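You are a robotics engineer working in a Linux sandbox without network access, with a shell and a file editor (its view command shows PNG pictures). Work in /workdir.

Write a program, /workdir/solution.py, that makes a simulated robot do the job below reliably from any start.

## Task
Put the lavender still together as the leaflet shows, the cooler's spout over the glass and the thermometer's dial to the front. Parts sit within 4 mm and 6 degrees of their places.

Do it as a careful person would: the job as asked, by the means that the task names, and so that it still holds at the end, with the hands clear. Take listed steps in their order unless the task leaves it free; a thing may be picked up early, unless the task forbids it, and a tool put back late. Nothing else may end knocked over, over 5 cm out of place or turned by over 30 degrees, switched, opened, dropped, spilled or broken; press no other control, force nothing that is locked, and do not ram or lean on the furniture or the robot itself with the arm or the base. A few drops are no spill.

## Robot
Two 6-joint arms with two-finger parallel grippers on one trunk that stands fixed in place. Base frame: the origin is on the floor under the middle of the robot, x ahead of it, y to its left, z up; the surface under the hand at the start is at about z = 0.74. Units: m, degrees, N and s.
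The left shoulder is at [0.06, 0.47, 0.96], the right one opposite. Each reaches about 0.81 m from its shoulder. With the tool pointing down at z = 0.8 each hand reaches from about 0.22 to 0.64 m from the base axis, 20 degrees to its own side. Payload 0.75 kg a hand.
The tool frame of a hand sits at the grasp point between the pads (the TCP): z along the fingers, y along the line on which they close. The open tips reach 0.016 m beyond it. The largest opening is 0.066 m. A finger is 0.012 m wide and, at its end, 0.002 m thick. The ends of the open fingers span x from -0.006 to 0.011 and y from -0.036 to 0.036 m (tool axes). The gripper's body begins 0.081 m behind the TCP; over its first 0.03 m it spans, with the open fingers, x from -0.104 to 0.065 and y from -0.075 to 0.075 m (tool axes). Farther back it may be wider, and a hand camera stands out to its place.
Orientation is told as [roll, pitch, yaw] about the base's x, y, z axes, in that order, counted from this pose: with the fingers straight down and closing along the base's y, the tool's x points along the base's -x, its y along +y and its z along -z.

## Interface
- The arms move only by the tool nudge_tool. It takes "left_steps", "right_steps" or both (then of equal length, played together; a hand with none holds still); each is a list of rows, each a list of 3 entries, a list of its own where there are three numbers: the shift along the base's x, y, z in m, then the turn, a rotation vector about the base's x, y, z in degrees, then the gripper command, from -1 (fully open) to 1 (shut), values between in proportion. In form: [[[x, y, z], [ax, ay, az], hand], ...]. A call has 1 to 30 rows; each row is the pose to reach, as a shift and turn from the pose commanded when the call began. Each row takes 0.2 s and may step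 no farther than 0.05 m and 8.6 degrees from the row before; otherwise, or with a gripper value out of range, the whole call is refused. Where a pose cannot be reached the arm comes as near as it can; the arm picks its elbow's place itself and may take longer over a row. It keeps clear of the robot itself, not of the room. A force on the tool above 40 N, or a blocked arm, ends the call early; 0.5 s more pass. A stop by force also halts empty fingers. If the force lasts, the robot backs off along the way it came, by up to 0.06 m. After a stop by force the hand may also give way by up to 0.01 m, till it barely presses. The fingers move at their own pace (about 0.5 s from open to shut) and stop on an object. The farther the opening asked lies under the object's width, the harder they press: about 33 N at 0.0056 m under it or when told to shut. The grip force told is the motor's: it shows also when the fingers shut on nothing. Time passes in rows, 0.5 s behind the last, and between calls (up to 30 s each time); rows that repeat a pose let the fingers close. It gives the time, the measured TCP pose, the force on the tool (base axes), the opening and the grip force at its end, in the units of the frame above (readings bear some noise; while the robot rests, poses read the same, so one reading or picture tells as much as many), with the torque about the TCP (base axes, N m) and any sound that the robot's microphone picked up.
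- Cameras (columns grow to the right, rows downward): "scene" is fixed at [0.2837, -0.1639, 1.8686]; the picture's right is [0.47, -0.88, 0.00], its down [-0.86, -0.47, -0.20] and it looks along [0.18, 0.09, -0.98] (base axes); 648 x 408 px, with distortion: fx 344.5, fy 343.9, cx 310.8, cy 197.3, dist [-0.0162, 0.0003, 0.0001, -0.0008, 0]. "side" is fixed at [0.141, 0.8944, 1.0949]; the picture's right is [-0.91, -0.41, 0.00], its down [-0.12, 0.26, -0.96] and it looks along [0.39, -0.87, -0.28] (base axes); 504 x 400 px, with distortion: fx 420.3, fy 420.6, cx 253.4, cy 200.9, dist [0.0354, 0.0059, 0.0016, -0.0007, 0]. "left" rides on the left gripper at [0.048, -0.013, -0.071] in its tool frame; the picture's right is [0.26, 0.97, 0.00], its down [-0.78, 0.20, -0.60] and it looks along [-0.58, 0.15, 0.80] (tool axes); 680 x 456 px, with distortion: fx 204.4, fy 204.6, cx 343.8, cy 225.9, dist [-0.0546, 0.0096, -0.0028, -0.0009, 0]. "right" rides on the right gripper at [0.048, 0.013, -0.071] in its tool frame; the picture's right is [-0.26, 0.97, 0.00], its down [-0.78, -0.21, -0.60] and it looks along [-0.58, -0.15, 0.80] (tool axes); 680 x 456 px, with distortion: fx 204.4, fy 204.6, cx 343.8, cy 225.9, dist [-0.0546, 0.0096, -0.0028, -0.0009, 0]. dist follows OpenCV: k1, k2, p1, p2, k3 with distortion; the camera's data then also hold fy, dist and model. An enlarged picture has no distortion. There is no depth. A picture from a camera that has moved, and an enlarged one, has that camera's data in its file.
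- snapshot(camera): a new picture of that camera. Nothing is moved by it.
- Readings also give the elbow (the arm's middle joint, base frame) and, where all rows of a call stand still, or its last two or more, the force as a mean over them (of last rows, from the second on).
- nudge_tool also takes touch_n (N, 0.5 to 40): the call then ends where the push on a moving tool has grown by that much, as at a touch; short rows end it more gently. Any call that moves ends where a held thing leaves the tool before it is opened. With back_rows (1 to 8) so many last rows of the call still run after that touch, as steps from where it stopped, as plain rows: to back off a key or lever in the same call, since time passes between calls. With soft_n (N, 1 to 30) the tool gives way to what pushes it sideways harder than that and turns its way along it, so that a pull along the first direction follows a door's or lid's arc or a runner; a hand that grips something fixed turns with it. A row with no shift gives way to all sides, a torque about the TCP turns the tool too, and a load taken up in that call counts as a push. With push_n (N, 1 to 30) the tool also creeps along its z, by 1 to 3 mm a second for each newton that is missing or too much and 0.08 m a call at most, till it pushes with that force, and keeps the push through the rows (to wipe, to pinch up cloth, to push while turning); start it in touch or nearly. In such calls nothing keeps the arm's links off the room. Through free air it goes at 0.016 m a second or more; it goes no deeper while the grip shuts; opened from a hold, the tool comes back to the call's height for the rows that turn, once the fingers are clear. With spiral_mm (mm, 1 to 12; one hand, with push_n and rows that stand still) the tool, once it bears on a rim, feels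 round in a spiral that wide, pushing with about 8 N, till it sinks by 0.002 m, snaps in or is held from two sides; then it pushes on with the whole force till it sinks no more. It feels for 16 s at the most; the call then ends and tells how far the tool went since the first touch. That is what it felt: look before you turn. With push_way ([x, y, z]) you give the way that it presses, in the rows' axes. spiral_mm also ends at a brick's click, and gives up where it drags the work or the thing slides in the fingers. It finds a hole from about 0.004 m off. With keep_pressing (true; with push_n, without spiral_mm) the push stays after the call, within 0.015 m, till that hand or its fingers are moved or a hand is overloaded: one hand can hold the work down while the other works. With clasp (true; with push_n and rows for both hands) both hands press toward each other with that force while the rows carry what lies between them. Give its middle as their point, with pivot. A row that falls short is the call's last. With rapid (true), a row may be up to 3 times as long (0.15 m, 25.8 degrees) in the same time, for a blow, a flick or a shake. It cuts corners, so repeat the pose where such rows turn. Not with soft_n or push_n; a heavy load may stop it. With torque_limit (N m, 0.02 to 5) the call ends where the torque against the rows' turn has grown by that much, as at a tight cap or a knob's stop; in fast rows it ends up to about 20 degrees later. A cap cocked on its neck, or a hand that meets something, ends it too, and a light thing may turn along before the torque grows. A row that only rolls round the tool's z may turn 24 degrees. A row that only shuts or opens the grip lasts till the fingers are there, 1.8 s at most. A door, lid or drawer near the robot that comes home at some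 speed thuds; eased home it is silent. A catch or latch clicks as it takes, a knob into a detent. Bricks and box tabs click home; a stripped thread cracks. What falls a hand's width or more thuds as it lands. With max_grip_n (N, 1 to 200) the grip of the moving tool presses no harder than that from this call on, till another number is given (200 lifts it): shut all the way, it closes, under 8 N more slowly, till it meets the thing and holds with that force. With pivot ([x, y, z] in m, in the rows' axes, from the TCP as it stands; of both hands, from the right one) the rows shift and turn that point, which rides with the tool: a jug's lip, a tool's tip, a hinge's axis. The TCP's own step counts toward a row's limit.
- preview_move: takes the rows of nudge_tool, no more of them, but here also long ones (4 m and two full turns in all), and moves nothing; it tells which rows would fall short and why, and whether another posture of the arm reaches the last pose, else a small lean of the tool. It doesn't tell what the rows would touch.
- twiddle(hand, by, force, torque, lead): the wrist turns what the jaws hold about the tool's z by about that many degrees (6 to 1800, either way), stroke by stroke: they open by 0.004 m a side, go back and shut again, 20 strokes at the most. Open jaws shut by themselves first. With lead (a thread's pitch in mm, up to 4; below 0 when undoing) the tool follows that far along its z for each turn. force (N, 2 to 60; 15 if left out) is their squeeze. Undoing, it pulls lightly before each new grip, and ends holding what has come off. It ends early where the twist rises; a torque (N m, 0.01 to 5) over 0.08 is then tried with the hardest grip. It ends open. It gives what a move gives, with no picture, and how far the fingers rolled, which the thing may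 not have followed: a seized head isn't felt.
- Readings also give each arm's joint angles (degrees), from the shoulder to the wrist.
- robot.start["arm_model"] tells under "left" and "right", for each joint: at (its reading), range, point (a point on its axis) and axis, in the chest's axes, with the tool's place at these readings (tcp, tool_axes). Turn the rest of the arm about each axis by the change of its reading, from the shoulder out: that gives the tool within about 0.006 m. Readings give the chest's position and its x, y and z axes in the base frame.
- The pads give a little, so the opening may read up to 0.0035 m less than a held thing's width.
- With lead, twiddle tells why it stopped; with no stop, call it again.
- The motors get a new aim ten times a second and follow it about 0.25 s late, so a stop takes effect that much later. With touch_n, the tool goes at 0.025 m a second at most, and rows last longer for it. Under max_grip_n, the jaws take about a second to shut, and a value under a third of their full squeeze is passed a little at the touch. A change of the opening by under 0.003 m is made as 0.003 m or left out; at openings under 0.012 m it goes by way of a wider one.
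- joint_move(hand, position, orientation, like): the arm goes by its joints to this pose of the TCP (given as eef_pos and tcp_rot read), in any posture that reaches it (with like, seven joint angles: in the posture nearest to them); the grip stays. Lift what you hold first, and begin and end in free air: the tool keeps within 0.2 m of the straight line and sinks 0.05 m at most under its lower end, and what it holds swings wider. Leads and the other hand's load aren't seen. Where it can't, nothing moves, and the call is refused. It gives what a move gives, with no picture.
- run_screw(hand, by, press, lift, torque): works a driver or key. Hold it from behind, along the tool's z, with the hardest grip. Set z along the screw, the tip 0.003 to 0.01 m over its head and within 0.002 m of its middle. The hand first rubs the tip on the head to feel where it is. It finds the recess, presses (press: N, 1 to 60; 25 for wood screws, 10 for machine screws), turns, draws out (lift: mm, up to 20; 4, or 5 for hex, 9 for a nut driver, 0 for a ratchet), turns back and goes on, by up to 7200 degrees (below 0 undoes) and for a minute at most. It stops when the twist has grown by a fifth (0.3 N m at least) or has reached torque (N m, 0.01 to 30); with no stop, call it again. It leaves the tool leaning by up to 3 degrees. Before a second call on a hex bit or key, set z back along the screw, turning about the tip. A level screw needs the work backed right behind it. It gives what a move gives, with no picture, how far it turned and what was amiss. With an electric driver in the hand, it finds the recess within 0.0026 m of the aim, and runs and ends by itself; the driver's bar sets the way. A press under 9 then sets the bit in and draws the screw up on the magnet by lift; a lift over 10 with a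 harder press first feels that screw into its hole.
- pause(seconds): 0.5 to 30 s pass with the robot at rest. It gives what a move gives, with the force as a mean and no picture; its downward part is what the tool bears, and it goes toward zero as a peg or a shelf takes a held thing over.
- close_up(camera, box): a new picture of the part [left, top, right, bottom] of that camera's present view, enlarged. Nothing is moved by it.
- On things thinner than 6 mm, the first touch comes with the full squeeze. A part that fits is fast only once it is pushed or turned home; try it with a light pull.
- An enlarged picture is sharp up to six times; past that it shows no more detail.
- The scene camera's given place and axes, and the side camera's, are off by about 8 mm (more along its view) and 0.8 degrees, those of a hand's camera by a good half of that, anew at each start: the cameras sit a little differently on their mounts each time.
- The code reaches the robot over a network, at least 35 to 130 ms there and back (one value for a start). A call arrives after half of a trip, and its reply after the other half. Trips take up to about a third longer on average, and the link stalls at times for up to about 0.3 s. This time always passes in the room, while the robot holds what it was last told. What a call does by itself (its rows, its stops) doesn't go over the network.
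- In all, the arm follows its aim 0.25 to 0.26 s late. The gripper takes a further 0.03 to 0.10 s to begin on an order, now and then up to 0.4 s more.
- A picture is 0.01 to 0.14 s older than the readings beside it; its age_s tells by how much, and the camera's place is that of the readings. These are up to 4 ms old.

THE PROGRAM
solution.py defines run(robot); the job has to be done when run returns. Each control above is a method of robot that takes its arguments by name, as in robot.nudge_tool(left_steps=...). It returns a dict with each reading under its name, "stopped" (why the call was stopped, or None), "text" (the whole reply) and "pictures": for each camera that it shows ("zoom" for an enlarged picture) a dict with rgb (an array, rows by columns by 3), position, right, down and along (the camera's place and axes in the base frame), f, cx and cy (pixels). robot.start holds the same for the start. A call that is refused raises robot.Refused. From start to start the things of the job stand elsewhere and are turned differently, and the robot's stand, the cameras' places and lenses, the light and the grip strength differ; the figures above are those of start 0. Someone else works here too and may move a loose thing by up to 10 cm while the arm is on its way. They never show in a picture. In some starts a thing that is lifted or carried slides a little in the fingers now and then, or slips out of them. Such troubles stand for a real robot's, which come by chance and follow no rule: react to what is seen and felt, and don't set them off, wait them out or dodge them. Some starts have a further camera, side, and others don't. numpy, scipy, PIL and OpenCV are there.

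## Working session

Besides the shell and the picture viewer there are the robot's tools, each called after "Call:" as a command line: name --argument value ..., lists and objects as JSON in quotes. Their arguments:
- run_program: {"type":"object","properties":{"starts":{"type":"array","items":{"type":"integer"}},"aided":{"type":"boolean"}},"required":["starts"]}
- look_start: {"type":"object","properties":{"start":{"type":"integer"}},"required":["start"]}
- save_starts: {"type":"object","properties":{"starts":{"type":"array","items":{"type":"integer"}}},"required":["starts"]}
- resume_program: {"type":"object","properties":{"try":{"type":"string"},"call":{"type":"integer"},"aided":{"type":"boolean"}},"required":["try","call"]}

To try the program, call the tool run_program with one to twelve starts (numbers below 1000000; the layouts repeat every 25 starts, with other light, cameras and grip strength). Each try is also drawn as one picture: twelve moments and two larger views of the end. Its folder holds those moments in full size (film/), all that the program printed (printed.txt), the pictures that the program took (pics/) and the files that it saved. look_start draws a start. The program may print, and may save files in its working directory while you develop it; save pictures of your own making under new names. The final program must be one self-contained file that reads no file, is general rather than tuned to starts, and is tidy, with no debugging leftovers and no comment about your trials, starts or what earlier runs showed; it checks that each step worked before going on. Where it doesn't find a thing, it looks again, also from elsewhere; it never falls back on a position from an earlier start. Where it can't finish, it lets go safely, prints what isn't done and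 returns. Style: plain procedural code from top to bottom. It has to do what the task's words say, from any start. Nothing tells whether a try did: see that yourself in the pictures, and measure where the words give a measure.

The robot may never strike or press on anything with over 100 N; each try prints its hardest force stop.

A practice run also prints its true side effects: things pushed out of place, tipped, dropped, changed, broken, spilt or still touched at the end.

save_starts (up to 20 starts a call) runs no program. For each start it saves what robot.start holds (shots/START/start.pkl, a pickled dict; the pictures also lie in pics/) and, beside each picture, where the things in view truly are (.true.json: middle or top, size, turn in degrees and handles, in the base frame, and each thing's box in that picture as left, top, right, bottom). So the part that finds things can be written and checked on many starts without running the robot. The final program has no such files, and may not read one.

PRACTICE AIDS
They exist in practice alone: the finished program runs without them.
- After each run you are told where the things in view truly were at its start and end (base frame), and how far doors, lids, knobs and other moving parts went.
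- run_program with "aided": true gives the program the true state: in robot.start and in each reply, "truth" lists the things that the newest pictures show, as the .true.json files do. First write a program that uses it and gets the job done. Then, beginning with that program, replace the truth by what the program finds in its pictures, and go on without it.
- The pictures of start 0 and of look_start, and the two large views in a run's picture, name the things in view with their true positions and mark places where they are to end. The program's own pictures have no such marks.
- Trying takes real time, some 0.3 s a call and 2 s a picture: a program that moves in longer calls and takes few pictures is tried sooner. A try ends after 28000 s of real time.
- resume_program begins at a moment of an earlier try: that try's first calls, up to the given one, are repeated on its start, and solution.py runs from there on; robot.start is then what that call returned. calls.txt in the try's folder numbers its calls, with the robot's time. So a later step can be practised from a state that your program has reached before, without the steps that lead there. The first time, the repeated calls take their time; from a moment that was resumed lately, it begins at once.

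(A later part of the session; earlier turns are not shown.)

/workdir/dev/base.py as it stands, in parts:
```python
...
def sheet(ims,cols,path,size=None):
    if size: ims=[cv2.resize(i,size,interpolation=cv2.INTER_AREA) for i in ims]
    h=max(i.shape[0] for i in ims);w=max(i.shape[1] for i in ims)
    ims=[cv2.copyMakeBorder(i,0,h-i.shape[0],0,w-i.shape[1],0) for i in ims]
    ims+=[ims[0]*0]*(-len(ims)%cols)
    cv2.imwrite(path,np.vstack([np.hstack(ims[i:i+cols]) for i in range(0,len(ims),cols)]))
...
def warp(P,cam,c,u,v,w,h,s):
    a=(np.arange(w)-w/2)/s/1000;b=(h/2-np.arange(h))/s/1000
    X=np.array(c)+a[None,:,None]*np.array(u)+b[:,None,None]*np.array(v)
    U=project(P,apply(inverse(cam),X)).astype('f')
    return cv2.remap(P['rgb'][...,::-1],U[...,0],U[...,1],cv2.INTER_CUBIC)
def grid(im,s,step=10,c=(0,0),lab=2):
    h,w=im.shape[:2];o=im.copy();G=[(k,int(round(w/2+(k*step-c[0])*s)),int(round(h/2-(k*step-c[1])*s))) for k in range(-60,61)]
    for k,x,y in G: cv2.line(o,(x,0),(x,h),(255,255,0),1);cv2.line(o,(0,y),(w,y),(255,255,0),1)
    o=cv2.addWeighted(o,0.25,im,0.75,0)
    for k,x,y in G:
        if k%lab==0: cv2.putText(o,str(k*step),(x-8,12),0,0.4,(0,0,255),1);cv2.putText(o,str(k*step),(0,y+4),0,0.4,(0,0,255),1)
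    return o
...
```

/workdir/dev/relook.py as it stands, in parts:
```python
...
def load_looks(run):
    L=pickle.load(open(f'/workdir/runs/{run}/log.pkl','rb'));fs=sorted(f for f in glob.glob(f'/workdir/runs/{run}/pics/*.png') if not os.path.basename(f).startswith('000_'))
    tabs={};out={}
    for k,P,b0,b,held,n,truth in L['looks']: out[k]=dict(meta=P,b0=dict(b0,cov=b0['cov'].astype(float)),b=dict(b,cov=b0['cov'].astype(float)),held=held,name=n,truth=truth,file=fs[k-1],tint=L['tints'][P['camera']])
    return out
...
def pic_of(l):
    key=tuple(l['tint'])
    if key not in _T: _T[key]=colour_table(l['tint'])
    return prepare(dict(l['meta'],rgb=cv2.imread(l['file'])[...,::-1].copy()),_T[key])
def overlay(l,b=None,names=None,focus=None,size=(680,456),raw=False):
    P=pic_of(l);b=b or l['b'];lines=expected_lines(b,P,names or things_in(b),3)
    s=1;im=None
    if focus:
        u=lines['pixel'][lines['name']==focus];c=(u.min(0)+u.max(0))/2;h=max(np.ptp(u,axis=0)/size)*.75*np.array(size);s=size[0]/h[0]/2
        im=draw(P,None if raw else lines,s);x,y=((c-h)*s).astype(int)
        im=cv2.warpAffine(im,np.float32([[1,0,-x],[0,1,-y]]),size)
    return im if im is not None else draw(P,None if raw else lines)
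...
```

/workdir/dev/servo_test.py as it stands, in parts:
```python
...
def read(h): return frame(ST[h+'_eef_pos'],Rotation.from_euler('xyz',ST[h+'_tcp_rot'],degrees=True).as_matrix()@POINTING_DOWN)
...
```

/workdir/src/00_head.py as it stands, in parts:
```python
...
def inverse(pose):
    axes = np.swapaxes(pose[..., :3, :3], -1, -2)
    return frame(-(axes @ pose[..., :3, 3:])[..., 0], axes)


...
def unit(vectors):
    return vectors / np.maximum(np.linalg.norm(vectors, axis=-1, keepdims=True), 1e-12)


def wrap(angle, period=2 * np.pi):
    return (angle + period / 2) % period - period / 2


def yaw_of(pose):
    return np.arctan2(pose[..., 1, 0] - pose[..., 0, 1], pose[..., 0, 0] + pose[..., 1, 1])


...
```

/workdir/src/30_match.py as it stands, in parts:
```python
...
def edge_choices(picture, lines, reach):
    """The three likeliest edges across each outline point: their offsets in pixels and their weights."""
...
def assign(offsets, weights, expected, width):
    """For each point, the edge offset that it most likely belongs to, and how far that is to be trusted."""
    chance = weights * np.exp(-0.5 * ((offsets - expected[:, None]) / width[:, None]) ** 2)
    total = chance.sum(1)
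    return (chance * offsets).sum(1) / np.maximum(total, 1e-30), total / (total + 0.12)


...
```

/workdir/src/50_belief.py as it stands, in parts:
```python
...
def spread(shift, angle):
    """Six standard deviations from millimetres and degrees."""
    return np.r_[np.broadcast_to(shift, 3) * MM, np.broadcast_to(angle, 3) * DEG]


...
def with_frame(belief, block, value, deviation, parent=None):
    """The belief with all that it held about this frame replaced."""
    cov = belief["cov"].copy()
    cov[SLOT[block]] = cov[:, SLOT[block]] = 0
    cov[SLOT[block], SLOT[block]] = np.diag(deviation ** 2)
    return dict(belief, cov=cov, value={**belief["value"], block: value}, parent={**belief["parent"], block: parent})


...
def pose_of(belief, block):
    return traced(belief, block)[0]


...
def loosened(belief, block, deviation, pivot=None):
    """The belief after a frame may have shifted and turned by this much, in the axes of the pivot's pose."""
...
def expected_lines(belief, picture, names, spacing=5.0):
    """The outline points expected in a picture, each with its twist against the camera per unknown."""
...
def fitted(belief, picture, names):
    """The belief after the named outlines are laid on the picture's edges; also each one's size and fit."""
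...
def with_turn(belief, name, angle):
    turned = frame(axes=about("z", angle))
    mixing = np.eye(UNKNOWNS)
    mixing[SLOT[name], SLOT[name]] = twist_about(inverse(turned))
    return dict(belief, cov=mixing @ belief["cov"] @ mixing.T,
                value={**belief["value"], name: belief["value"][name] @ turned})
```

View /workdir/runs/017_start22/film/11_582s.png

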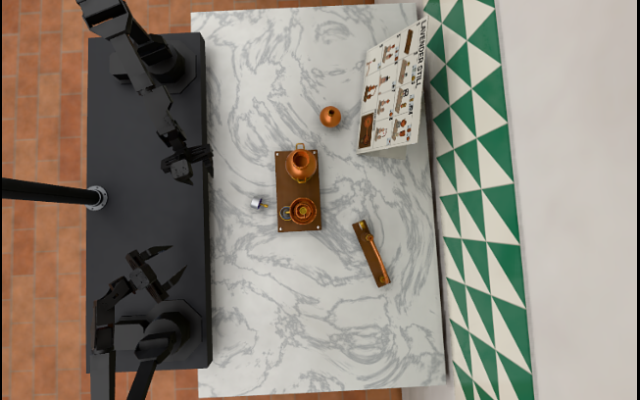

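Call:
resume_program --try "017_start22" --call 306 --aided true

```text
start 22: the program ran to its end; ended at 560 s after 2 calls; force stops 0; side effects: none; picture: runs/018_start22/film.png
truly, at the start (base frame, m): spirit burner middle [0.66, 0.389, 0.761], turned -92.0 degrees; stove ring middle [0.441, 0.415, 0.769], turned -85.0 degrees; still pot middle [0.375, 0.261, 0.784], turned 20.0 degrees; still column middle [0.534, 0.285, 0.765], turned -73.0 degrees; lavender sieve middle [0.518, -0.49, 0.771], turned -100.0 degrees; onion dome middle [0.65, 0.275, 0.783], turned -117.0 degrees; catch glass middle [0.543, -0.373, 0.766], turned -122.0 degrees; cooler pedestal middle [0.412, -0.324, 0.777], turned -86.0 degrees; cooler bucket middle [0.578, -0.241, 0.782], turned -72.0 degrees; cooling coil middle [0.325, -0.372, 0.792], turned -66.0 degrees; swan neck pipe middle [0.783, -0.268, 0.821], turned -71.0 degrees; dial thermometer middle [0.74, -0.144, 0.788], turned -71.0 degrees; pipe rest middle [0.778, -0.251, 0.79], turned -71.0 degrees
truly, at the end (base frame, m): spirit burner middle [0.531, 0.085, 0.777], turned -114.0 degrees; stove ring middle [0.53, 0.085, 0.785], turned -90.0 degrees; still pot middle [0.53, 0.086, 0.85], turned 90.0 degrees; still column middle [0.531, 0.085, 0.911], turned -63.0 degrees; lavender sieve middle [0.369, -0.045, 0.764], turned -112.0 degrees; onion dome middle [0.65, 0.275, 0.783], turned -117.0 degrees; catch glass middle [0.469, -0.084, 0.782], turned -112.0 degrees; cooler pedestal middle [0.53, -0.084, 0.793], turned -106.0 degrees; cooler bucket middle [0.518, -0.084, 0.867], turned -90.0 degrees; cooling coil middle [0.53, -0.084, 0.887], turned -109.0 degrees; swan neck pipe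 middle [0.783, -0.268, 0.821], turned -71.0 degrees; dial thermometer middle [0.74, -0.144, 0.788], turned -71.0 degrees
t: 558.2
left_eef_pos: [0.3217, -0.0088, 0.9346]
left_tcp_rot: [-5.1, -34.8, -92.7]
left_contact_force: [0.0, -1.3, -0.9]
left_wrist_torque: [0.03, -0.14, 0.01]
left_width: 0.0199
left_gripper_force: 0.1
left_joint angles: [52.1, 25.7, 0.0, 85.2, -145.4, -50.2, 119.7]
left_elbow: [0.1729, 0.3251, 1.2049]
right_eef_pos: [0.1701, -0.2104, 1.0619]
right_tcp_rot: [0.8, -48.0, 34.2]
right_contact_force: [0.0, -1.2, 0.2]
right_wrist_torque: [0.05, -0.02, 0.05]
right_width: 0.0658
right_gripper_force: 0.0
right_joint angles: [93.7, -34.8, 0.0, 133.4, -46.3, 61.0, 75.0]
right_elbow: [0.0682, -0.5919, 1.24]
left joints allow a turn about the tool's z of: [290.0, -50.0]
chest position: [-0.0001, 0.0, 
left hand would fall short: row 7, 8, 9, 10, 11, 12, 13, 14, 15, 16, 17, 18, 19 (row 7: joint 4, 6 at its end (1 is at the shoulder); short by 0.005 m and 1.0 degrees; another posture of the arm reaches the last pose)
t: 560.2
left_eef_pos: [0.2226, 0.0272, 0.9843]
left_tcp_rot: [-2.3, -39.5, -69.0]
left_contact_force: [3.6, -8.5, 1.1]
left_wrist_torque: [0.2, 0.14, -0.03]
left_width: 0.0199
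left_gripper_force: 0.0
left_joint angles: [68.8, 1.9, 0.0, 111.5, -174.8, -27.3, 175.2]
left_elbow: [0.0849, 0.4051, 1.2582]
left hand out of reach, approached as far as the arm can: row 7 (row 7: joint 4, 6 at its end (1 is at the shoulder); short by 0.005 m and 1.0 degrees)
right_eef_pos: [0.1701, -0.2104, 1.0619]
right_tcp_rot: [0.8, -48.0, 34.2]
right_contact_force: [-0.3, -1.2, -1.1]
right_wrist_torque: [0.01, -0.04, -0.01]
right_width: 0.0658
right_gripper_force: 0.0
right_joint angles: [93.6, -34.8, 0.0, 133.4, -46.3, 61.0, 75.0]
right_elbow: [0.0682, -0.5919, 1.24]
left joints allow a turn about the tool's z of: [350.0, 0.0]
chest position: [-0.0001, 0.0, 0.9601]
chest axes: [[1.0, 0.0, 0.0], [0.0, 1.0, 0.0], [0.0, 0.0, 1.0]]
```

```bash
cd /workdir && for s in 1 3; do echo == $s; awk '/take coil/{p=1} /(resting_places|take) sieve/{p=0} p' runs/017_start$s/log.txt | grep -v "glide miss\|settle" | cut -c1-170 | sed 's/| tool \[[^]]*\]//; s/boa[0-9:]* //; s/res[0-9:]* //' | head -70; done
```

```text
== 1
[256 608s] take coil
   plan right 1.5 az88 t45 r0 -> az89 t45 r0 bucket [525.  -81.9 835.4]
   look111 right gla88:66 ped28:58 buc20:76 sie81:54 coi98:72 
       coil at [ 407.6 -243.5    0.2] tilt 0.0 yaw -2 | est-true [-5.4  1.5  0.7] foot 0 tilt 0 yaw -33.0
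   seated coil False [-118.4 -161.1  -94.2]
[260 622s] take_stock
   seated coil False [-118.4 -161.1  -94.2]
[261 625s] resting_places coil
[261 632s] take coil
   plan right 0.8 az-167 t14 r0 -> az-100 t14 r0 None [ 520. -320.  740.]
   look113 right sie66:57 pip22:69 dia29:67 coi104:74 
       coil at [ 407.7 -244.     0. ] tilt 0.2 yaw -158 | est-true [-5.2  1.2  0.5] foot 0 tilt 0 yaw -33.0
   look114 right sie75:59 dia30:66 coi107:72 
       coil at [ 407.8 -243.9   -0.2] tilt 0.1 yaw -158 | est-true [-5.1  1.1  0.3] foot 0 tilt 0 yaw -33.0
   look115 right sie86:60 dia17:59 coi110:74 
       coil at [ 407.6 -244.    -0.3] tilt 0.3 yaw -158 | est-true [-5.2  1.1  0.2] foot 0 tilt 0 yaw -33.0
   opening 0.0 -> 21.8 force 30.5
   look116 right bur9:15 sto35:12 sie72:55 dia32:63 coi101:79  inhand [ 0.4 -0.5 -1. ] [-0.7 -0.4  1.1]
       coil at [ 405.4 -244.8   31.9] tilt 0.6 yaw -159 | est-true [-6.1  1.1  0.4] foot 31 tilt 1 yaw -33.0
[271 660s] put coil
   look117 right ped14:42 buc52:66 sie12:15 pip140:84 coi95:75  inhand [ 0.3  0.  -0.3] [ 0.1 -0.5 -0.3]
       coil at [ 520.5 -318.1   40.1] tilt 0.8 yaw -90 | est-true [-5.8  2.2  1.6] foot 39 tilt 0 yaw 37.0
   look118 right ped16:41 buc52:66 sie13:9 pip147:82 coi102:75  inhand [ 0.1  0.  -0.2] [ 0.1 -0.1 -0.3]
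       coil at [ 519.8 -319.9   36.9] tilt 0.2 yaw -90 | est-true [-5.3  1.9  1.4] foot 35 tilt 0 yaw 37.0
   look119 right ped19:31 buc14:85 pip125:78 coi97:75  inhand [ 0.1 -0.  -0.1] [ 0.1 -0.3  0. ]
       coil at [ 518.6 -319.9    6.2] tilt 0.4 yaw -90 | est-true [-5.1  1.9  1.7] foot 4 tilt 1 yaw 36.0
   look120 right ped20:35 buc16:85 pip120:79 coi92:74  inhand [ 0.   0.  -0.1] [-0.  -0.6  0.1]
       coil at [ 521.5 -319.2    1.6] tilt 0.6 yaw -90 | est-true [-4.9  1.3  1.1] foot 0 tilt 0 yaw 36.0
   lower True
   opening 42.0 -> 41.8 force 0.0
   look121 right gla20:49 ped22:51 buc100:67 sie12:13 pip113:82 coi91:70 
       coil at [ 521.  -319.7   -0.1] tilt 0.3 yaw -90 | est-true [-5.1  1.   0.4] foot 0 tilt 0 yaw 36.0
   seated coil False [  -5.3 -237.6  -95.1]
[284 694s] take_stock
   seated coil False [  -5.3 -237.6  -95.1]
[285 696s] take coil
   plan right 1.5 az-39 t29 r0 -> az49 t30 r0 bucket [525.2 -82.2 835.1]
   look123 right sie84:55 pip36:70 dia48:73 coi108:76 
       coil at [ 520.8 -319.6    0.1] tilt 0.2 yaw -90 | est-true [-5.4  1.5  0.6] foot 0 tilt 0 yaw 36.0
   look124 right sie93:56 pip35:79 dia54:76 coi118:71 
       coil at [ 520.7 -319.3    0.4] tilt 0.4 yaw -89 | est-true [-5.6  1.9  0.9] foot 0 tilt 0 yaw 36.0
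   look125 right sie105:56 pip38:80 dia31:72 coi183:46 
       coil at [ 520.6 -319.2    0.3] tilt 0.8 yaw -89 | est-true [-5.9  2.3  0.8] foot 0 tilt 0 yaw 36.0
   opening 0.0 -> 21.8 force 30.4
   look126 right sie95:56 dia51:76 coi169:50  inhand [-1.  -0.5  0.5] [-0.7  0.4 -0.9]
       coil at [ 520.9 -318.3   32.8] tilt 0.1 yaw -88 | est-true [-5.2  1.6  0.3] foot 32 tilt 0 yaw 36.0
[296 720s] put coil
   look127 right sto42:23 pot65:71 buc50:62 col67:47 pip62:76 dia32:68 coi146:42  inhand [-3.7 -0.6  6. ] [-1.1  4.2 -3.2]
       coil at [528.7 -84.  186. ] tilt 3.9 yaw 3 | est-true [-3.8  3.2 -2.6] foot 188 tilt 0 yaw 124.0
   look128 right bur1:0 sto53:22 pot70:74 buc48:60 col66:43 dom3:87 pip62:80 dia32:73 coi161:47  inhand [-1.6 -0.9  0.2] [-2.3  
       coil at [520.3 -82.3 190. ] tilt 2.0 yaw 2 | est-true [-3.8  2.6 -2.5] foot 189 tilt 5 yaw 120.0
   look129 right bur2:62 sto55:44 pot71:80 buc102:66 col36:45 pip63:75 dia33:74 coi30:60  inhand [ 0.1  0.  -0.3] [ 0.1 -0.2  0.
       coil at [524.7 -81.7 107.5] tilt 0.8 yaw -0 | est-true [-3.9  2.9 -2. ] foot 106 tilt 7 yaw 119.0
   look130 right bur4:47 sto55:40 pot67:77 buc110:63 col25:42 pip63:80 dia34:74 coi28:63  inhand [ 0.3 -0.1  2.5] [ 1.5 -5.6 -0. ]
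       coil at [535.6 -76.1  95.3] tilt 6.5 yaw -1 | est-true [ 1.4  6.  -2.5] foot 95 tilt 7 yaw 119.0
   lower True
   opening 42.0 -> 41.8 force 0.0
   look131 right bur2:16 sto50:35 pot73:78 buc92:65 col43:51 dom3:85 pip63:71 dia32:72 coi30:71 
       coil at [535.7 -76.4  95.4] tilt 6.2 yaw -0 | est-true [-1.1  4.5  0.6] foot 95 tilt 0 yaw 124.0
   seated coil False [10.6  5.7  0.1]
[315 772s] take_stock
   seated coil False [10.6  5.7  0.1]
[316 773s] take coil
   plan right 0.4 az38 t36 r0 -> az39 t30 r0 bucket [525.1 -82.1 835.3]
   look133 right bur3:24 sto49:32 pot82:76 buc82:69 col54:53 dom2:88 pip66:81 dia31:71 coi33:63 
       coil at [535.4 -76.8  95.5] tilt 6.0 yaw -0 | est-true [-1.2  4.3  0.8] foot 95 tilt 0 yaw 124.0
   look134 right bur1:17 sto47:42 pot82:79 buc93:65 col41:45 pip65:71 dia32:67 coi36:64 
       coil at [535.6 -77.3  95.7] tilt 6.1 yaw 0 | est-true [-1.3  4.   0.9] foot 95 tilt 0 yaw 124.0
   look135 right bur2:21 sto54:41 pot64:76 buc99:66 col22:72 pip64:79 dia34:74 coi41:62 
       coil at [535.2 -77.4  95.4] tilt 6.4 yaw -0 | est-true [-1.9  3.8  0.5] foot 95 tilt 0 yaw 124.0
== 3
[222 549s] take coil
   plan right 1.4 az-32 t35 r0 -> az20 t35 r0 bucket [533.9 -86.3 835.3]
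   look102 right sie69:49 dia50:69 coi119:76 
       coil at [ 424.9 -363.6   -0.1] tilt 0.0 yaw -52 | est-true [ 4.9 -1.6  0.4] foot 0 tilt 0 yaw -6.0
   seated coil False [-110.8 -276.7  -95.1]
[225 560s] take_stock
   seated coil False [-110.8 -276.7  -95.1]
[226 562s] take coil
   plan right 1.5 az-45 t35 r0 -> az30 t35 r0 bucket [534.  -86.2 835.3]
   look104 right sie55:54 pip16:64 coi103:75 
       coil at [ 425.1 -363.5   -0. ] tilt 0.2 yaw -76 | est-true [ 5.  -1.4  0.5] foot 0 tilt 0 yaw -6.0
   look105 right sie53:55 pip7:55 coi140:62 
       coil at [ 425.1 -363.3    0. ] tilt 0.3 yaw -76 | est-true [ 4.9 -1.2  0.5] foot 0 tilt 0 yaw -6.0
   look106 right sie42:52 coi215:53 
       coil at [ 425.1 -363.2   -0.3] tilt 0.2 yaw -75 | est-true [ 5.  -1.1  0.2] foot 0 tilt 0 yaw -6.0
   opening 0.0 -> 22.0 force 32.8
   look107 right sie35:44 pip49:79 coi209:53  inhand [-0.  -0.2  0.4] [-0.6  0.2 -0.7]
       coil at [ 424.6 -363.1   33.8] tilt 0.1 yaw -74 | est-true [ 5.7 -1.  -0.7] foot 34 tilt 0 yaw -5.0
[235 580s] put coil
   look108 right sto18:20 pot58:73 buc38:63 col94:49 dom5:86 pip76:78 dia27:80 coi171:52  inhand [ 0.3 -0.1  0.7] [-0.3  0.7 -0.2
       coil at [533.3 -85.9 194.2] tilt 0.4 yaw 1 | est-true [ 2.6 -1.   0.7] foot 193 tilt 1 yaw 71.0
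   look109 right sto20:16 pot62:69 buc44:63 col91:51 dom7:85 pip77:81 dia27:79 coi174:53  inhand [-0.1 -0.1  0.3] [-0.2  0.5 -0.2
       coil at [533.2 -84.7 184. ] tilt 0.4 yaw 1 | est-true [ 2.5 -1.7  0.5] foot 183 tilt 1 yaw 71.0
   look110 right bur3:18 sto47:32 pot108:78 buc114:65 col75:66 pip80:80 dia29:72 coi40:61  inhand [ 0.  -0.  -0.2] [-0.4  1.3  0
       coil at [530.2 -85.8 106. ] tilt 1.4 yaw 0 | est-true [ 1.5 -1.7 -0.5] foot 105 tilt 1 yaw 71.0
   look111 right sto49:27 pot109:77 buc109:69 col73:68 pip83:82 dia33:66 coi40:58  inhand [ 0.1  0.  -0.3] [-0.3  0.7  0.3]
       coil at [533.6 -84.9 100.6] tilt 0.2 yaw 1 | est-true [ 0.7 -1.1  0.1] foot 98 tilt 4 yaw 71.0
   lower False
   look112 right sto38:22 pot94:76 buc105:69 col78:68 pip81:81 dia29:71 coi40:60  inhand [-0. -0. -0.] [-0.2  0.   0.2]
       coil at [533.6 -86.  108.4] tilt 0.3 yaw 0 | est-true [ 0.8 -1.2 -0.1] foot 106 tilt 3 yaw 71.0
   look113 right sto41:26 pot97:77 buc106:67 col76:71 pip79:82 dia30:71 coi40:59  inhand [-0.1 -0.   0.1] [-0.1  0.1  0.1]
       coil at [534.  -86.1 107.1] tilt 0.1 yaw 0 | est-true [ 1.  -1.2 -0.4] foot 105 tilt 4 yaw 71.0
   look114 right sto42:28 pot105:79 buc107:33 col76:70 pip85:80 dia31:69 coi38:59  inhand [-0.1 -0.  -0. ] [ 0.1 -0.3  0. ]
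       coil at [536.5 -84.3 100.1] tilt 1.2 yaw 1 | est-true [ 0.4 -1.6 -0.4] foot 97 tilt 5 yaw 72.0
   lower False
   look115 right sto39:25 pot96:78 buc102:71 col78:67 pip78:82 dia29:75 coi39:61  inhand [0.1 0.  0. ] [ 0.   0.2 -0. ]
       coil at [534.2 -84.9 109.5] tilt 0.2 yaw 0 | est-true [ 1.  -1.9  0. ] foot 107 tilt 4 yaw 71.0
   look116 right sto37:22 pot95:75 buc104:69 col75:70 pip80:81 dia31:69 coi34:66  inhand [-2.2 -0.3  3. ] [ 1.7 -6.  -0.6]
       coil at [548.9 -82.2 106.8] tilt 6.4 yaw -0 | est-true [ 9.3  1.6 -1. ] foot 105 tilt 4 yaw 71.0
   look117 right bur3:15 sto73:35 pot106:78 buc115:63 col65:69 pip79:81 dia28:73 coi34:63  inhand [ 0.6 -0.  -0.3] [-0.3 -0.2  0. ]
       coil at [537.5 -83.6  99.2] tilt 1.1 yaw 0 | est-true [ 9.9  2.5 -1.3] foot 98 tilt 4 yaw 72.0
   lower False
   look118 right sto74:29 pot101:76 buc115:66 col69:66 pip80:83 dia29:69 coi34:65  inhand [ 0.2  0.  -0. ] [-0.1  0.2  0.3]
       coil at [533.9 -85.7 106.9] tilt 0.3 yaw 0 | est-true [ 9.1  2.3 -1.6] foot 105 tilt 5 yaw 72.0
   look119 right bur2:16 sto79:29 pot101:77 buc116:67 col68:65 dom1:31 pip79:81 dia28:67 coi34:63  inhand [-0.8  0.   0.2] [0.1 
       coil at [529.5 -85.8 104.9] tilt 1.9 yaw 0 | est-true [ 8.   1.1 -1.6] foot 103 tilt 4 yaw 72.0
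   look120 right bur3:11 sto76:32 pot105:79 buc111:66 col67:66 pip79:78 dia30:66 coi33:59  inhand [-0.7 -0.   0.4] [0.2 1.7 0. ]
       coil at [531.4 -85.6 100.2] tilt 1.1 yaw 0 | est-true [ 8.3  0.9 -1.3] foot 100 tilt 3 yaw 72.0
   lower False
   look121 right bur3:7 sto59:34 pot105:78 buc113:69 col68:66 pip80:80 dia30:70 coi31:57  inhand [-0.3 -0.   0.2] [0.1 0.6 0.2]
       coil at [532.3 -86.  107.1] tilt 0.4 yaw -0 | est-true [ 8.6  1.2 -1.4] foot 107 tilt 1 yaw 73.0
   look122 right bur3:17 sto62:36 pot103:78 buc116:67 col67:65 pip81:79 dia30:67 coi30:60  inhand [-0.2  0.   0.3] [0.1 0.2 0. ]
       coil at [532.  -87.6 106.8] tilt 0.1 yaw 0 | est-true [ 8.9  1.5 -0.7] foot 107 tilt 1 yaw 73.0
   look123 right bur3:43 sto63:34 pot101:79 buc117:68 col67:65 pip82:81 dia29:66 coi30:59  inhand [-0.1 -0.   0. ] [ 0.2  0.6 -0
       coil at [532.1 -87.5 100.6] tilt 0.1 yaw 0 | est-true [ 9.   1.6 -0.9] foot 101 tilt 1 yaw 73.0
   lower False
   MISHAP 295 the coil does not go down
[295 738s] free_hands
[295 738s] put coil
   look124 right sie27:43 pip67:79 coi214:58  inhand [-0.1 -0.   0.1] [-0.5  5.   0.6]
       coil at [ 420.5 -356.    40.4] tilt 5.2 yaw -76 | est-true [ 5.9 -3.1 -1.3] foot 41 tilt 1 yaw -3.0
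   look125 right sie28:30 pip76:80 coi214:60  inhand [-0.  0.  0.] [0.2 0.  0.1]
       coil at [ 424.2 -364.8   34.4] tilt 0.3 yaw -76 | est-true [ 6.4 -3.6 -1.1] foot 33 tilt 4 yaw -3.0
   look126 right sie46:53 pip57:81 coi205:59  inhand [-0.1  0.1  0.3] [0.1 0.1 0.1]
       coil at [ 424.6 -363.5    7.4] tilt 0.2 yaw -76 | est-true [ 6.7 -3.6 -1.1] foot 6 tilt 4 yaw -3.0
   look127 right sie46:56 pip49:80 coi215:59  inhand [ 0.  0. -0.] [0.2 0.1 0. ]
       coil at [ 425.2 -363.8    0.1] tilt 0.2 yaw -76 | est-true [ 6.4 -3.7 -1.4] foot -1 tilt 4 yaw -3.0
   lower True
   opening 42.0 -> 41.8 force 0.1
   look128 right sie55:58 pip52:79 coi118:54 
```

```bash
cd /workdir && cat > dev/coil1.py <<'E'
exec(open('dev/relook.py').read().split("if __name__")[0])
ims=[]
for run,k in [('017_start3',104),('017_start3',106),('017_start3',108),('017_start1',111),('017_start1',113),('017_start1',125)]:
    l=load_looks(run)[k];b=l['b'];P=pic_of(l)
    b=with_turn(b,'coil',(l['truth']['coil']['yaw']+90)*DEG-yaw_of(pose_of(b,'coil')))
    b,f=fitted(loosened(b,'coil',spread(1,1)),P,['coil']);print(f)
    ims+=[overlay(l,b,['coil'],'coil',(400,500)),overlay(l,b,['coil'],'coil',(400,500),True)]
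sheet(ims,4,'v/a.png')
E
python3 dev/coil1.py
```

```text
{'coil': (np.int64(117), np.float64(0.7309744452102085))}
{'coil': (np.int64(227), np.float64(0.6061280032764325))}
{'coil': (np.int64(183), np.float64(0.5702943743450852))}
{'coil': (np.int64(89), np.float64(0.732680290356159))}
{'coil': (np.int64(100), np.float64(0.8083918945033066))}
{'coil': (np.int64(218), np.float64(0.6866421844679202))}
```

View /workdir/v/a.png

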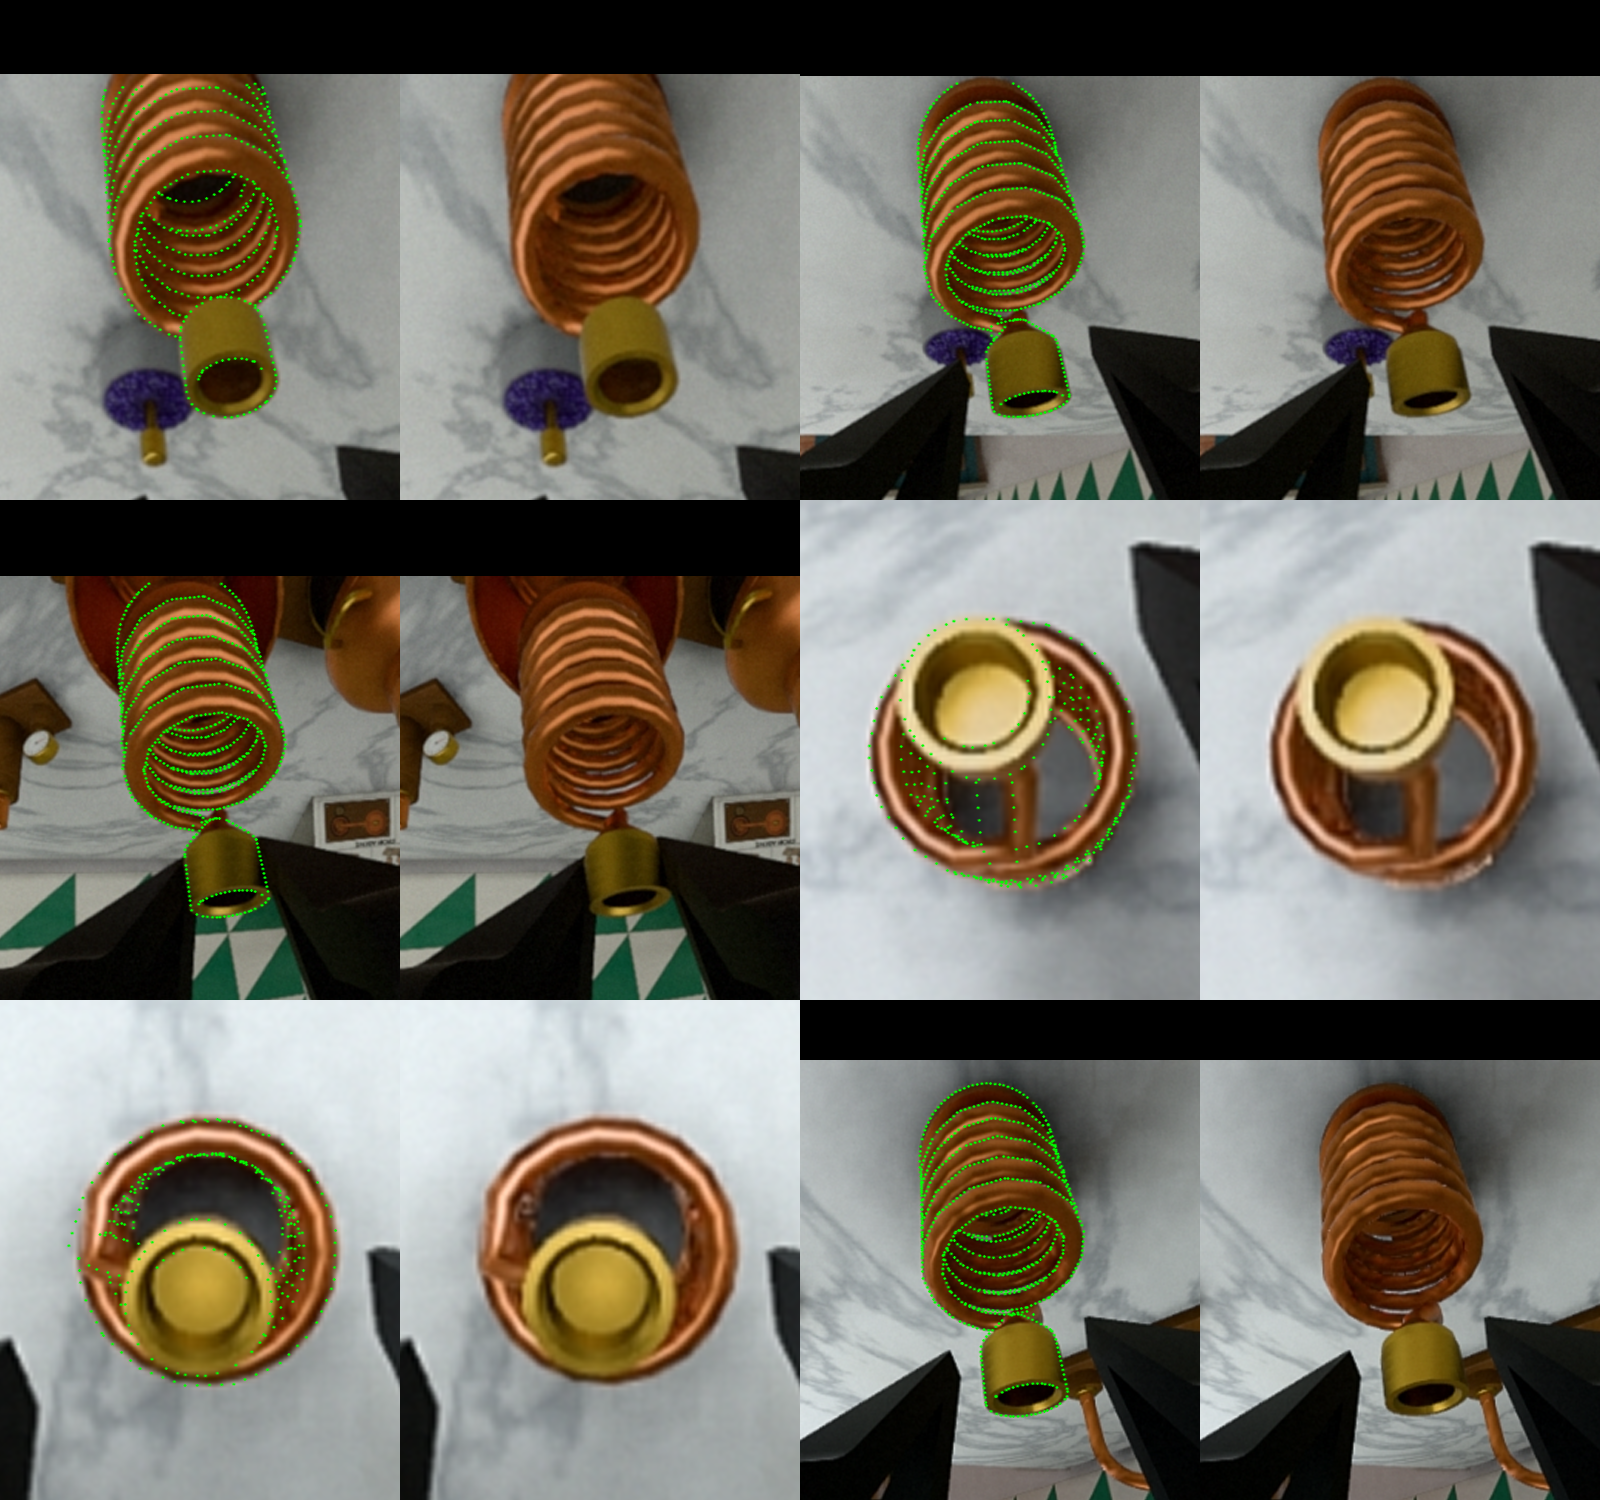

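```bash
cd /workdir && ls runs | tr '\n' ' '; cat > dev/coil2.py <<'E'
exec(open('dev/relook.py').read().split("if __name__")[0])
data=[]
for run in sorted(os.listdir('runs')):
    if run[:3] in('016','017') and os.path.exists(f'runs/{run}/log.pkl'):
        try: L=load_looks(run)
        except Exception as e: print(run,e);continue
        for k,l in L.items():
            t=l['truth'].get('coil')
            if l['name']=='coil' and t and 'coil' in l['b']['value'] and t['tilt']<3 and not(.8<t['foot_top_z'][0]<.9):
                if np.abs(pose_of(l['b'],'coil')[:2,3]-t['centre'][:2]).max()<.02: data.append((run,k,l))
print(len(data),[(r[-2:],k) for r,k,l in data])
pickle.dump(data,open('dev/coil_looks.pkl','wb'))
E
python3 dev/coil2.py
```

```text
002_start1 004_start0 005_start4 006_start0 006_start10 007_start0 008_start0 008_start10 008_start4 009_start0 009_start4 009_start7 010_start0 011_start0 012_start0 012_start4 013_start0 013_start1 013_start2 013_start3 013_start5 013_start6 014_start0 015_start0 015_start11 015_start3 016_start0 016_start11 016_start3 016_start5 017_start1 017_start22 017_start3 017_start8 018_start22 83 [('t0', 88), ('t0', 89), ('t0', 90), ('t0', 91), ('t0', 92), ('t0', 93), ('t0', 94), ('t3', 88), ('t3', 89), ('t3', 90), ('t3', 91), ('t3', 92), ('t3', 93), ('t5', 94), ('t5', 95), ('t5', 96), ('t5', 97), ('t5', 98), ('t5', 99), ('t5', 100), ('t5', 110), ('t5', 111), ('t5', 112), ('t5', 119), ('t5', 120), ('t5', 121), ('t1', 111), ('t1', 113), ('t1', 114), ('t1', 115), ('t1', 116), ('t1', 117), ('t1', 118), ('t1', 119), ('t1', 120), ('t1', 121), ('t1', 123), ('t1', 124), ('t1', 125), ('t1', 126), ('t1', 127), ('t1', 136), ('t1', 137), ('t1', 138), ('t1', 154), ('t1', 163), ('22', 106), ('22', 107), ('22', 108), ('22', 109), ('22', 110),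 ('22', 111), ('t3', 102), ('t3', 104), ('t3', 105), ('t3', 106), ('t3', 107), ('t3', 108), ('t3', 109), ('t3', 124), ('t3', 128), ('t3', 130), ('t3', 131), ('t3', 132), ('t3', 133), ('t3', 134), ('t3', 135), ('t3', 143), ('t3', 145), ('t8', 103), ('t8', 105), ('t8', 106), ('t8', 107), ('t8', 151), ('t8', 152), ('t8', 153), ('t8', 154), ('t8', 156), ('t8', 157), ('t8', 158), ('t8', 159), ('t8', 160), ('t8', 161)]
```

```bash
cd /workdir && cat > dev/coil3.py <<'E'
exec(open('dev/relook.py').read().split("if __name__")[0])
data=pickle.load(open('dev/coil_looks.pkl','rb'))
out=[]
for run,k,l in data[::2]:
    if l['held'].get('right') or l['held'].get('left'): continue
    P=pic_of(l);b=l['b'];ty=(l['truth']['coil']['yaw']+90)*DEG
    b=with_turn(b,'coil',ty-yaw_of(pose_of(b,'coil')))
    b=dict(b,cov=b['cov']*0);p=pose_of(b,'coil')
    b=with_frame(b,'coil',p,spread((1.5,1.5,.7),(.4,.4,10)))
    rows=[]
    for a in np.arange(-180,180,20):
        t,f=fitted(with_turn(b,'coil',a*DEG),P,['coil'])
        lines=expected_lines(t,P,['coil'],2.5);tell=lines['paint']!=lines['behind']
        w=np.hypot(.8,.35*MM*lines['scale']);tr=assign(*edge_choices(P,lines,4),np.zeros(len(w)),w)[1]
        rows.append((wrap(yaw_of(pose_of(t,'coil'))-ty)/DEG,tr[tell].mean(),tr.mean(),(tr[tell]-.5).sum(),(tr-.3).sum()))
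    rows=np.array(rows);out.append(rows)
    print(run[-6:],k,rows[rows[:,1:].argmax(0),0].round(),rows[:,1].round(2),flush=True)
E
python3 dev/coil3.py
```

```text
start0 88 [ -0. -17. -17. -17.] [0.67 0.66 0.67 0.71 0.73 0.77 0.76 0.79 0.86 0.87 0.86 0.83 0.76 0.7  0.68 0.68 0.68 0.7 ]
start0 90 [-16.  18.  37.  37.] [0.63 0.65 0.67 0.69 0.73 0.76 0.76 0.77 0.87 0.86 0.85 0.82 0.75 0.68 0.63 0.6  0.62 0.62]
start3 89 [ -0.  -0. -17.  21.] [0.62 0.66 0.67 0.69 0.7  0.75 0.78 0.82 0.86 0.86 0.85 0.8  0.74 0.7  0.66 0.63 0.64 0.63]
start5 95 [-38. -38. -38.  14.] [0.68 0.69 0.7  0.73 0.75 0.78 0.85 0.85 0.85 0.79 0.75 0.71 0.69 0.68 0.69 0.69 0.68 0.69]
start5 97 [-16. -16. -16. -16.] [0.53 0.53 0.54 0.55 0.55 0.6  0.65 0.65 0.68 0.65 0.61 0.59 0.56 0.56 0.54 0.53 0.5  0.5 ]
start1 111 [-60. -60. -80. -80.] [0.76 0.76 0.77 0.77 0.78 0.79 0.8  0.77 0.75 0.77 0.78 0.75 0.75 0.77 0.79 0.79 0.78 0.76]
start1 114 [-19. -19. -19. -19.] [0.72 0.74 0.74 0.73 0.74 0.74 0.77 0.79 0.82 0.81 0.8  0.77 0.76 0.76 0.74 0.73 0.73 0.72]
start1 123 [19. 19. 19. 19.] [0.68 0.76 0.77 0.79 0.79 0.79 0.78 0.78 0.8  0.8  0.83 0.81 0.76 0.75 0.74 0.71 0.7  0.67]
start1 125 [0. 0. 0. 0.] [0.56 0.55 0.52 0.54 0.59 0.62 0.64 0.66 0.68 0.68 0.66 0.63 0.6  0.59 0.56 0.55 0.52 0.53]
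tart22 106 [12. 12. 12. 12.] [0.72 0.7  0.72 0.74 0.74 0.75 0.75 0.74 0.74 0.8  0.8  0.74 0.74 0.76 0.74 0.73 0.73 0.73]
tart22 108 [16. 16. 16. 16.] [0.75 0.76 0.77 0.74 0.75 0.74 0.75 0.77 0.77 0.81 0.82 0.76 0.78 0.81 0.8  0.77 0.75 0.76]
start3 102 [-40.  42. -40.  62.] [0.67 0.65 0.67 0.74 0.75 0.78 0.77 0.78 0.74 0.73 0.7  0.72 0.72 0.69 0.7  0.7  0.69 0.69]
start3 105 [-56.  36. -16.  36.] [0.59 0.61 0.64 0.63 0.64 0.65 0.67 0.67 0.66 0.63 0.63 0.64 0.62 0.6  0.6  0.62 0.62 0.6 ]
start3 128 [-55. -55. -55. -39.] [0.5  0.53 0.54 0.49 0.52 0.53 0.58 0.56 0.56 0.55 0.57 0.56 0.53 0.5  0.44 0.47 0.46 0.49]
start3 131 [-61.  22. -41.  43.] [0.59 0.59 0.6  0.62 0.63 0.62 0.63 0.63 0.62 0.61 0.62 0.61 0.6  0.58 0.58 0.62 0.6  0.58]
start8 105 [-67. -67.  18. -67.] [0.79 0.79 0.78 0.79 0.8  0.8  0.8  0.76 0.74 0.8  0.8  0.75 0.78 0.8  0.8  0.79 0.79 0.78]
start8 107 [102.  81. 102.  81.] [0.76 0.77 0.78 0.77 0.79 0.79 0.79 0.77 0.75 0.79 0.79 0.75 0.78 0.81 0.82 0.8  0.77 0.77]
start8 154 [7. 7. 7. 7.] [0.73 0.73 0.74 0.73 0.72 0.74 0.76 0.77 0.79 0.81 0.79 0.74 0.73 0.76 0.74 0.72 0.74 0.73]
start8 157 [ -1.  -1. -19.  -1.] [0.52 0.53 0.53 0.58 0.61 0.66 0.67 0.73 0.76 0.76 0.74 0.66 0.6  0.58 0.56 0.56 0.54 0.52]
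```

```bash
cd /workdir && cat > dev/coil4.py <<'E'
exec(open('dev/relook.py').read().split("if __name__")[0])
data=pickle.load(open('dev/coil_looks.pkl','rb'))
D={(r,k):l for r,k,l in data};ims=[]
def get(key):
    l=D[key];P=pic_of(l);b=l['b'];ty=(l['truth']['coil']['yaw']+90)*DEG
    b=with_turn(b,'coil',ty-yaw_of(pose_of(b,'coil')));b=dict(b,cov=b['cov']*0)
    b=with_frame(b,'coil',pose_of(b,'coil'),spread((1.5,1.5,.7),(.4,.4,0.01)));b,f=fitted(b,P,['coil'])
    return P,b,inverse(pose_of(b,'coil'))@pose_of(b,P['camera']+' camera')
for key in [('017_start1',111),('017_start22',106),('017_start8',105),('017_start8',107)]:
    P,b,cam=get(key);print(cam[:3,3]/MM)
    ims.append(grid(warp(P,cam,(0,0,.061),(1,0,0),(0,1,0),400,560,5),5))
for key in [('016_start0',90),('016_start3',90),('017_start8',157),('017_start1',125),('016_start5',97),('017_start3',106),('017_start8',158),('016_start0',93)]:
    P,b,cam=get(key);print(cam[:3,3]/MM,np.degrees(np.arctan2(cam[1,3],cam[0,3])))
    d=unit(cam[:3,3]*(1,1,0));u=np.cross(UP,d)
    ims.append(grid(warp(P,cam,(0,0,.055),u,(0,0,1),400,560,5),5,c=(0,55)))
sheet(ims,4,'v/a.png')
E
python3 dev/coil4.py
```

```text
[ 24.67 -23.39 229.56]
[ 10.08 -22.22 214.42]
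[ 16.38 -38.2  228.32]
[ 18.02 -26.27 179.44]
[-25.39 -68.45 167.9 ] -110.35198147743468
[-35.18 -67.38 139.63] -117.56954727718609
[-49.47 -69.42 162.64] -125.47709297987804
[-11.64  76.1  140.24] 98.69419655476167
[-65.26 -23.25 134.14] -160.39087046839984
[-55.13  59.   133.23] 133.0538377579301
[-48.02 -66.17 134.29] -125.9682858948653
[-24.22 -65.26 140.54] -110.3639875823755
```

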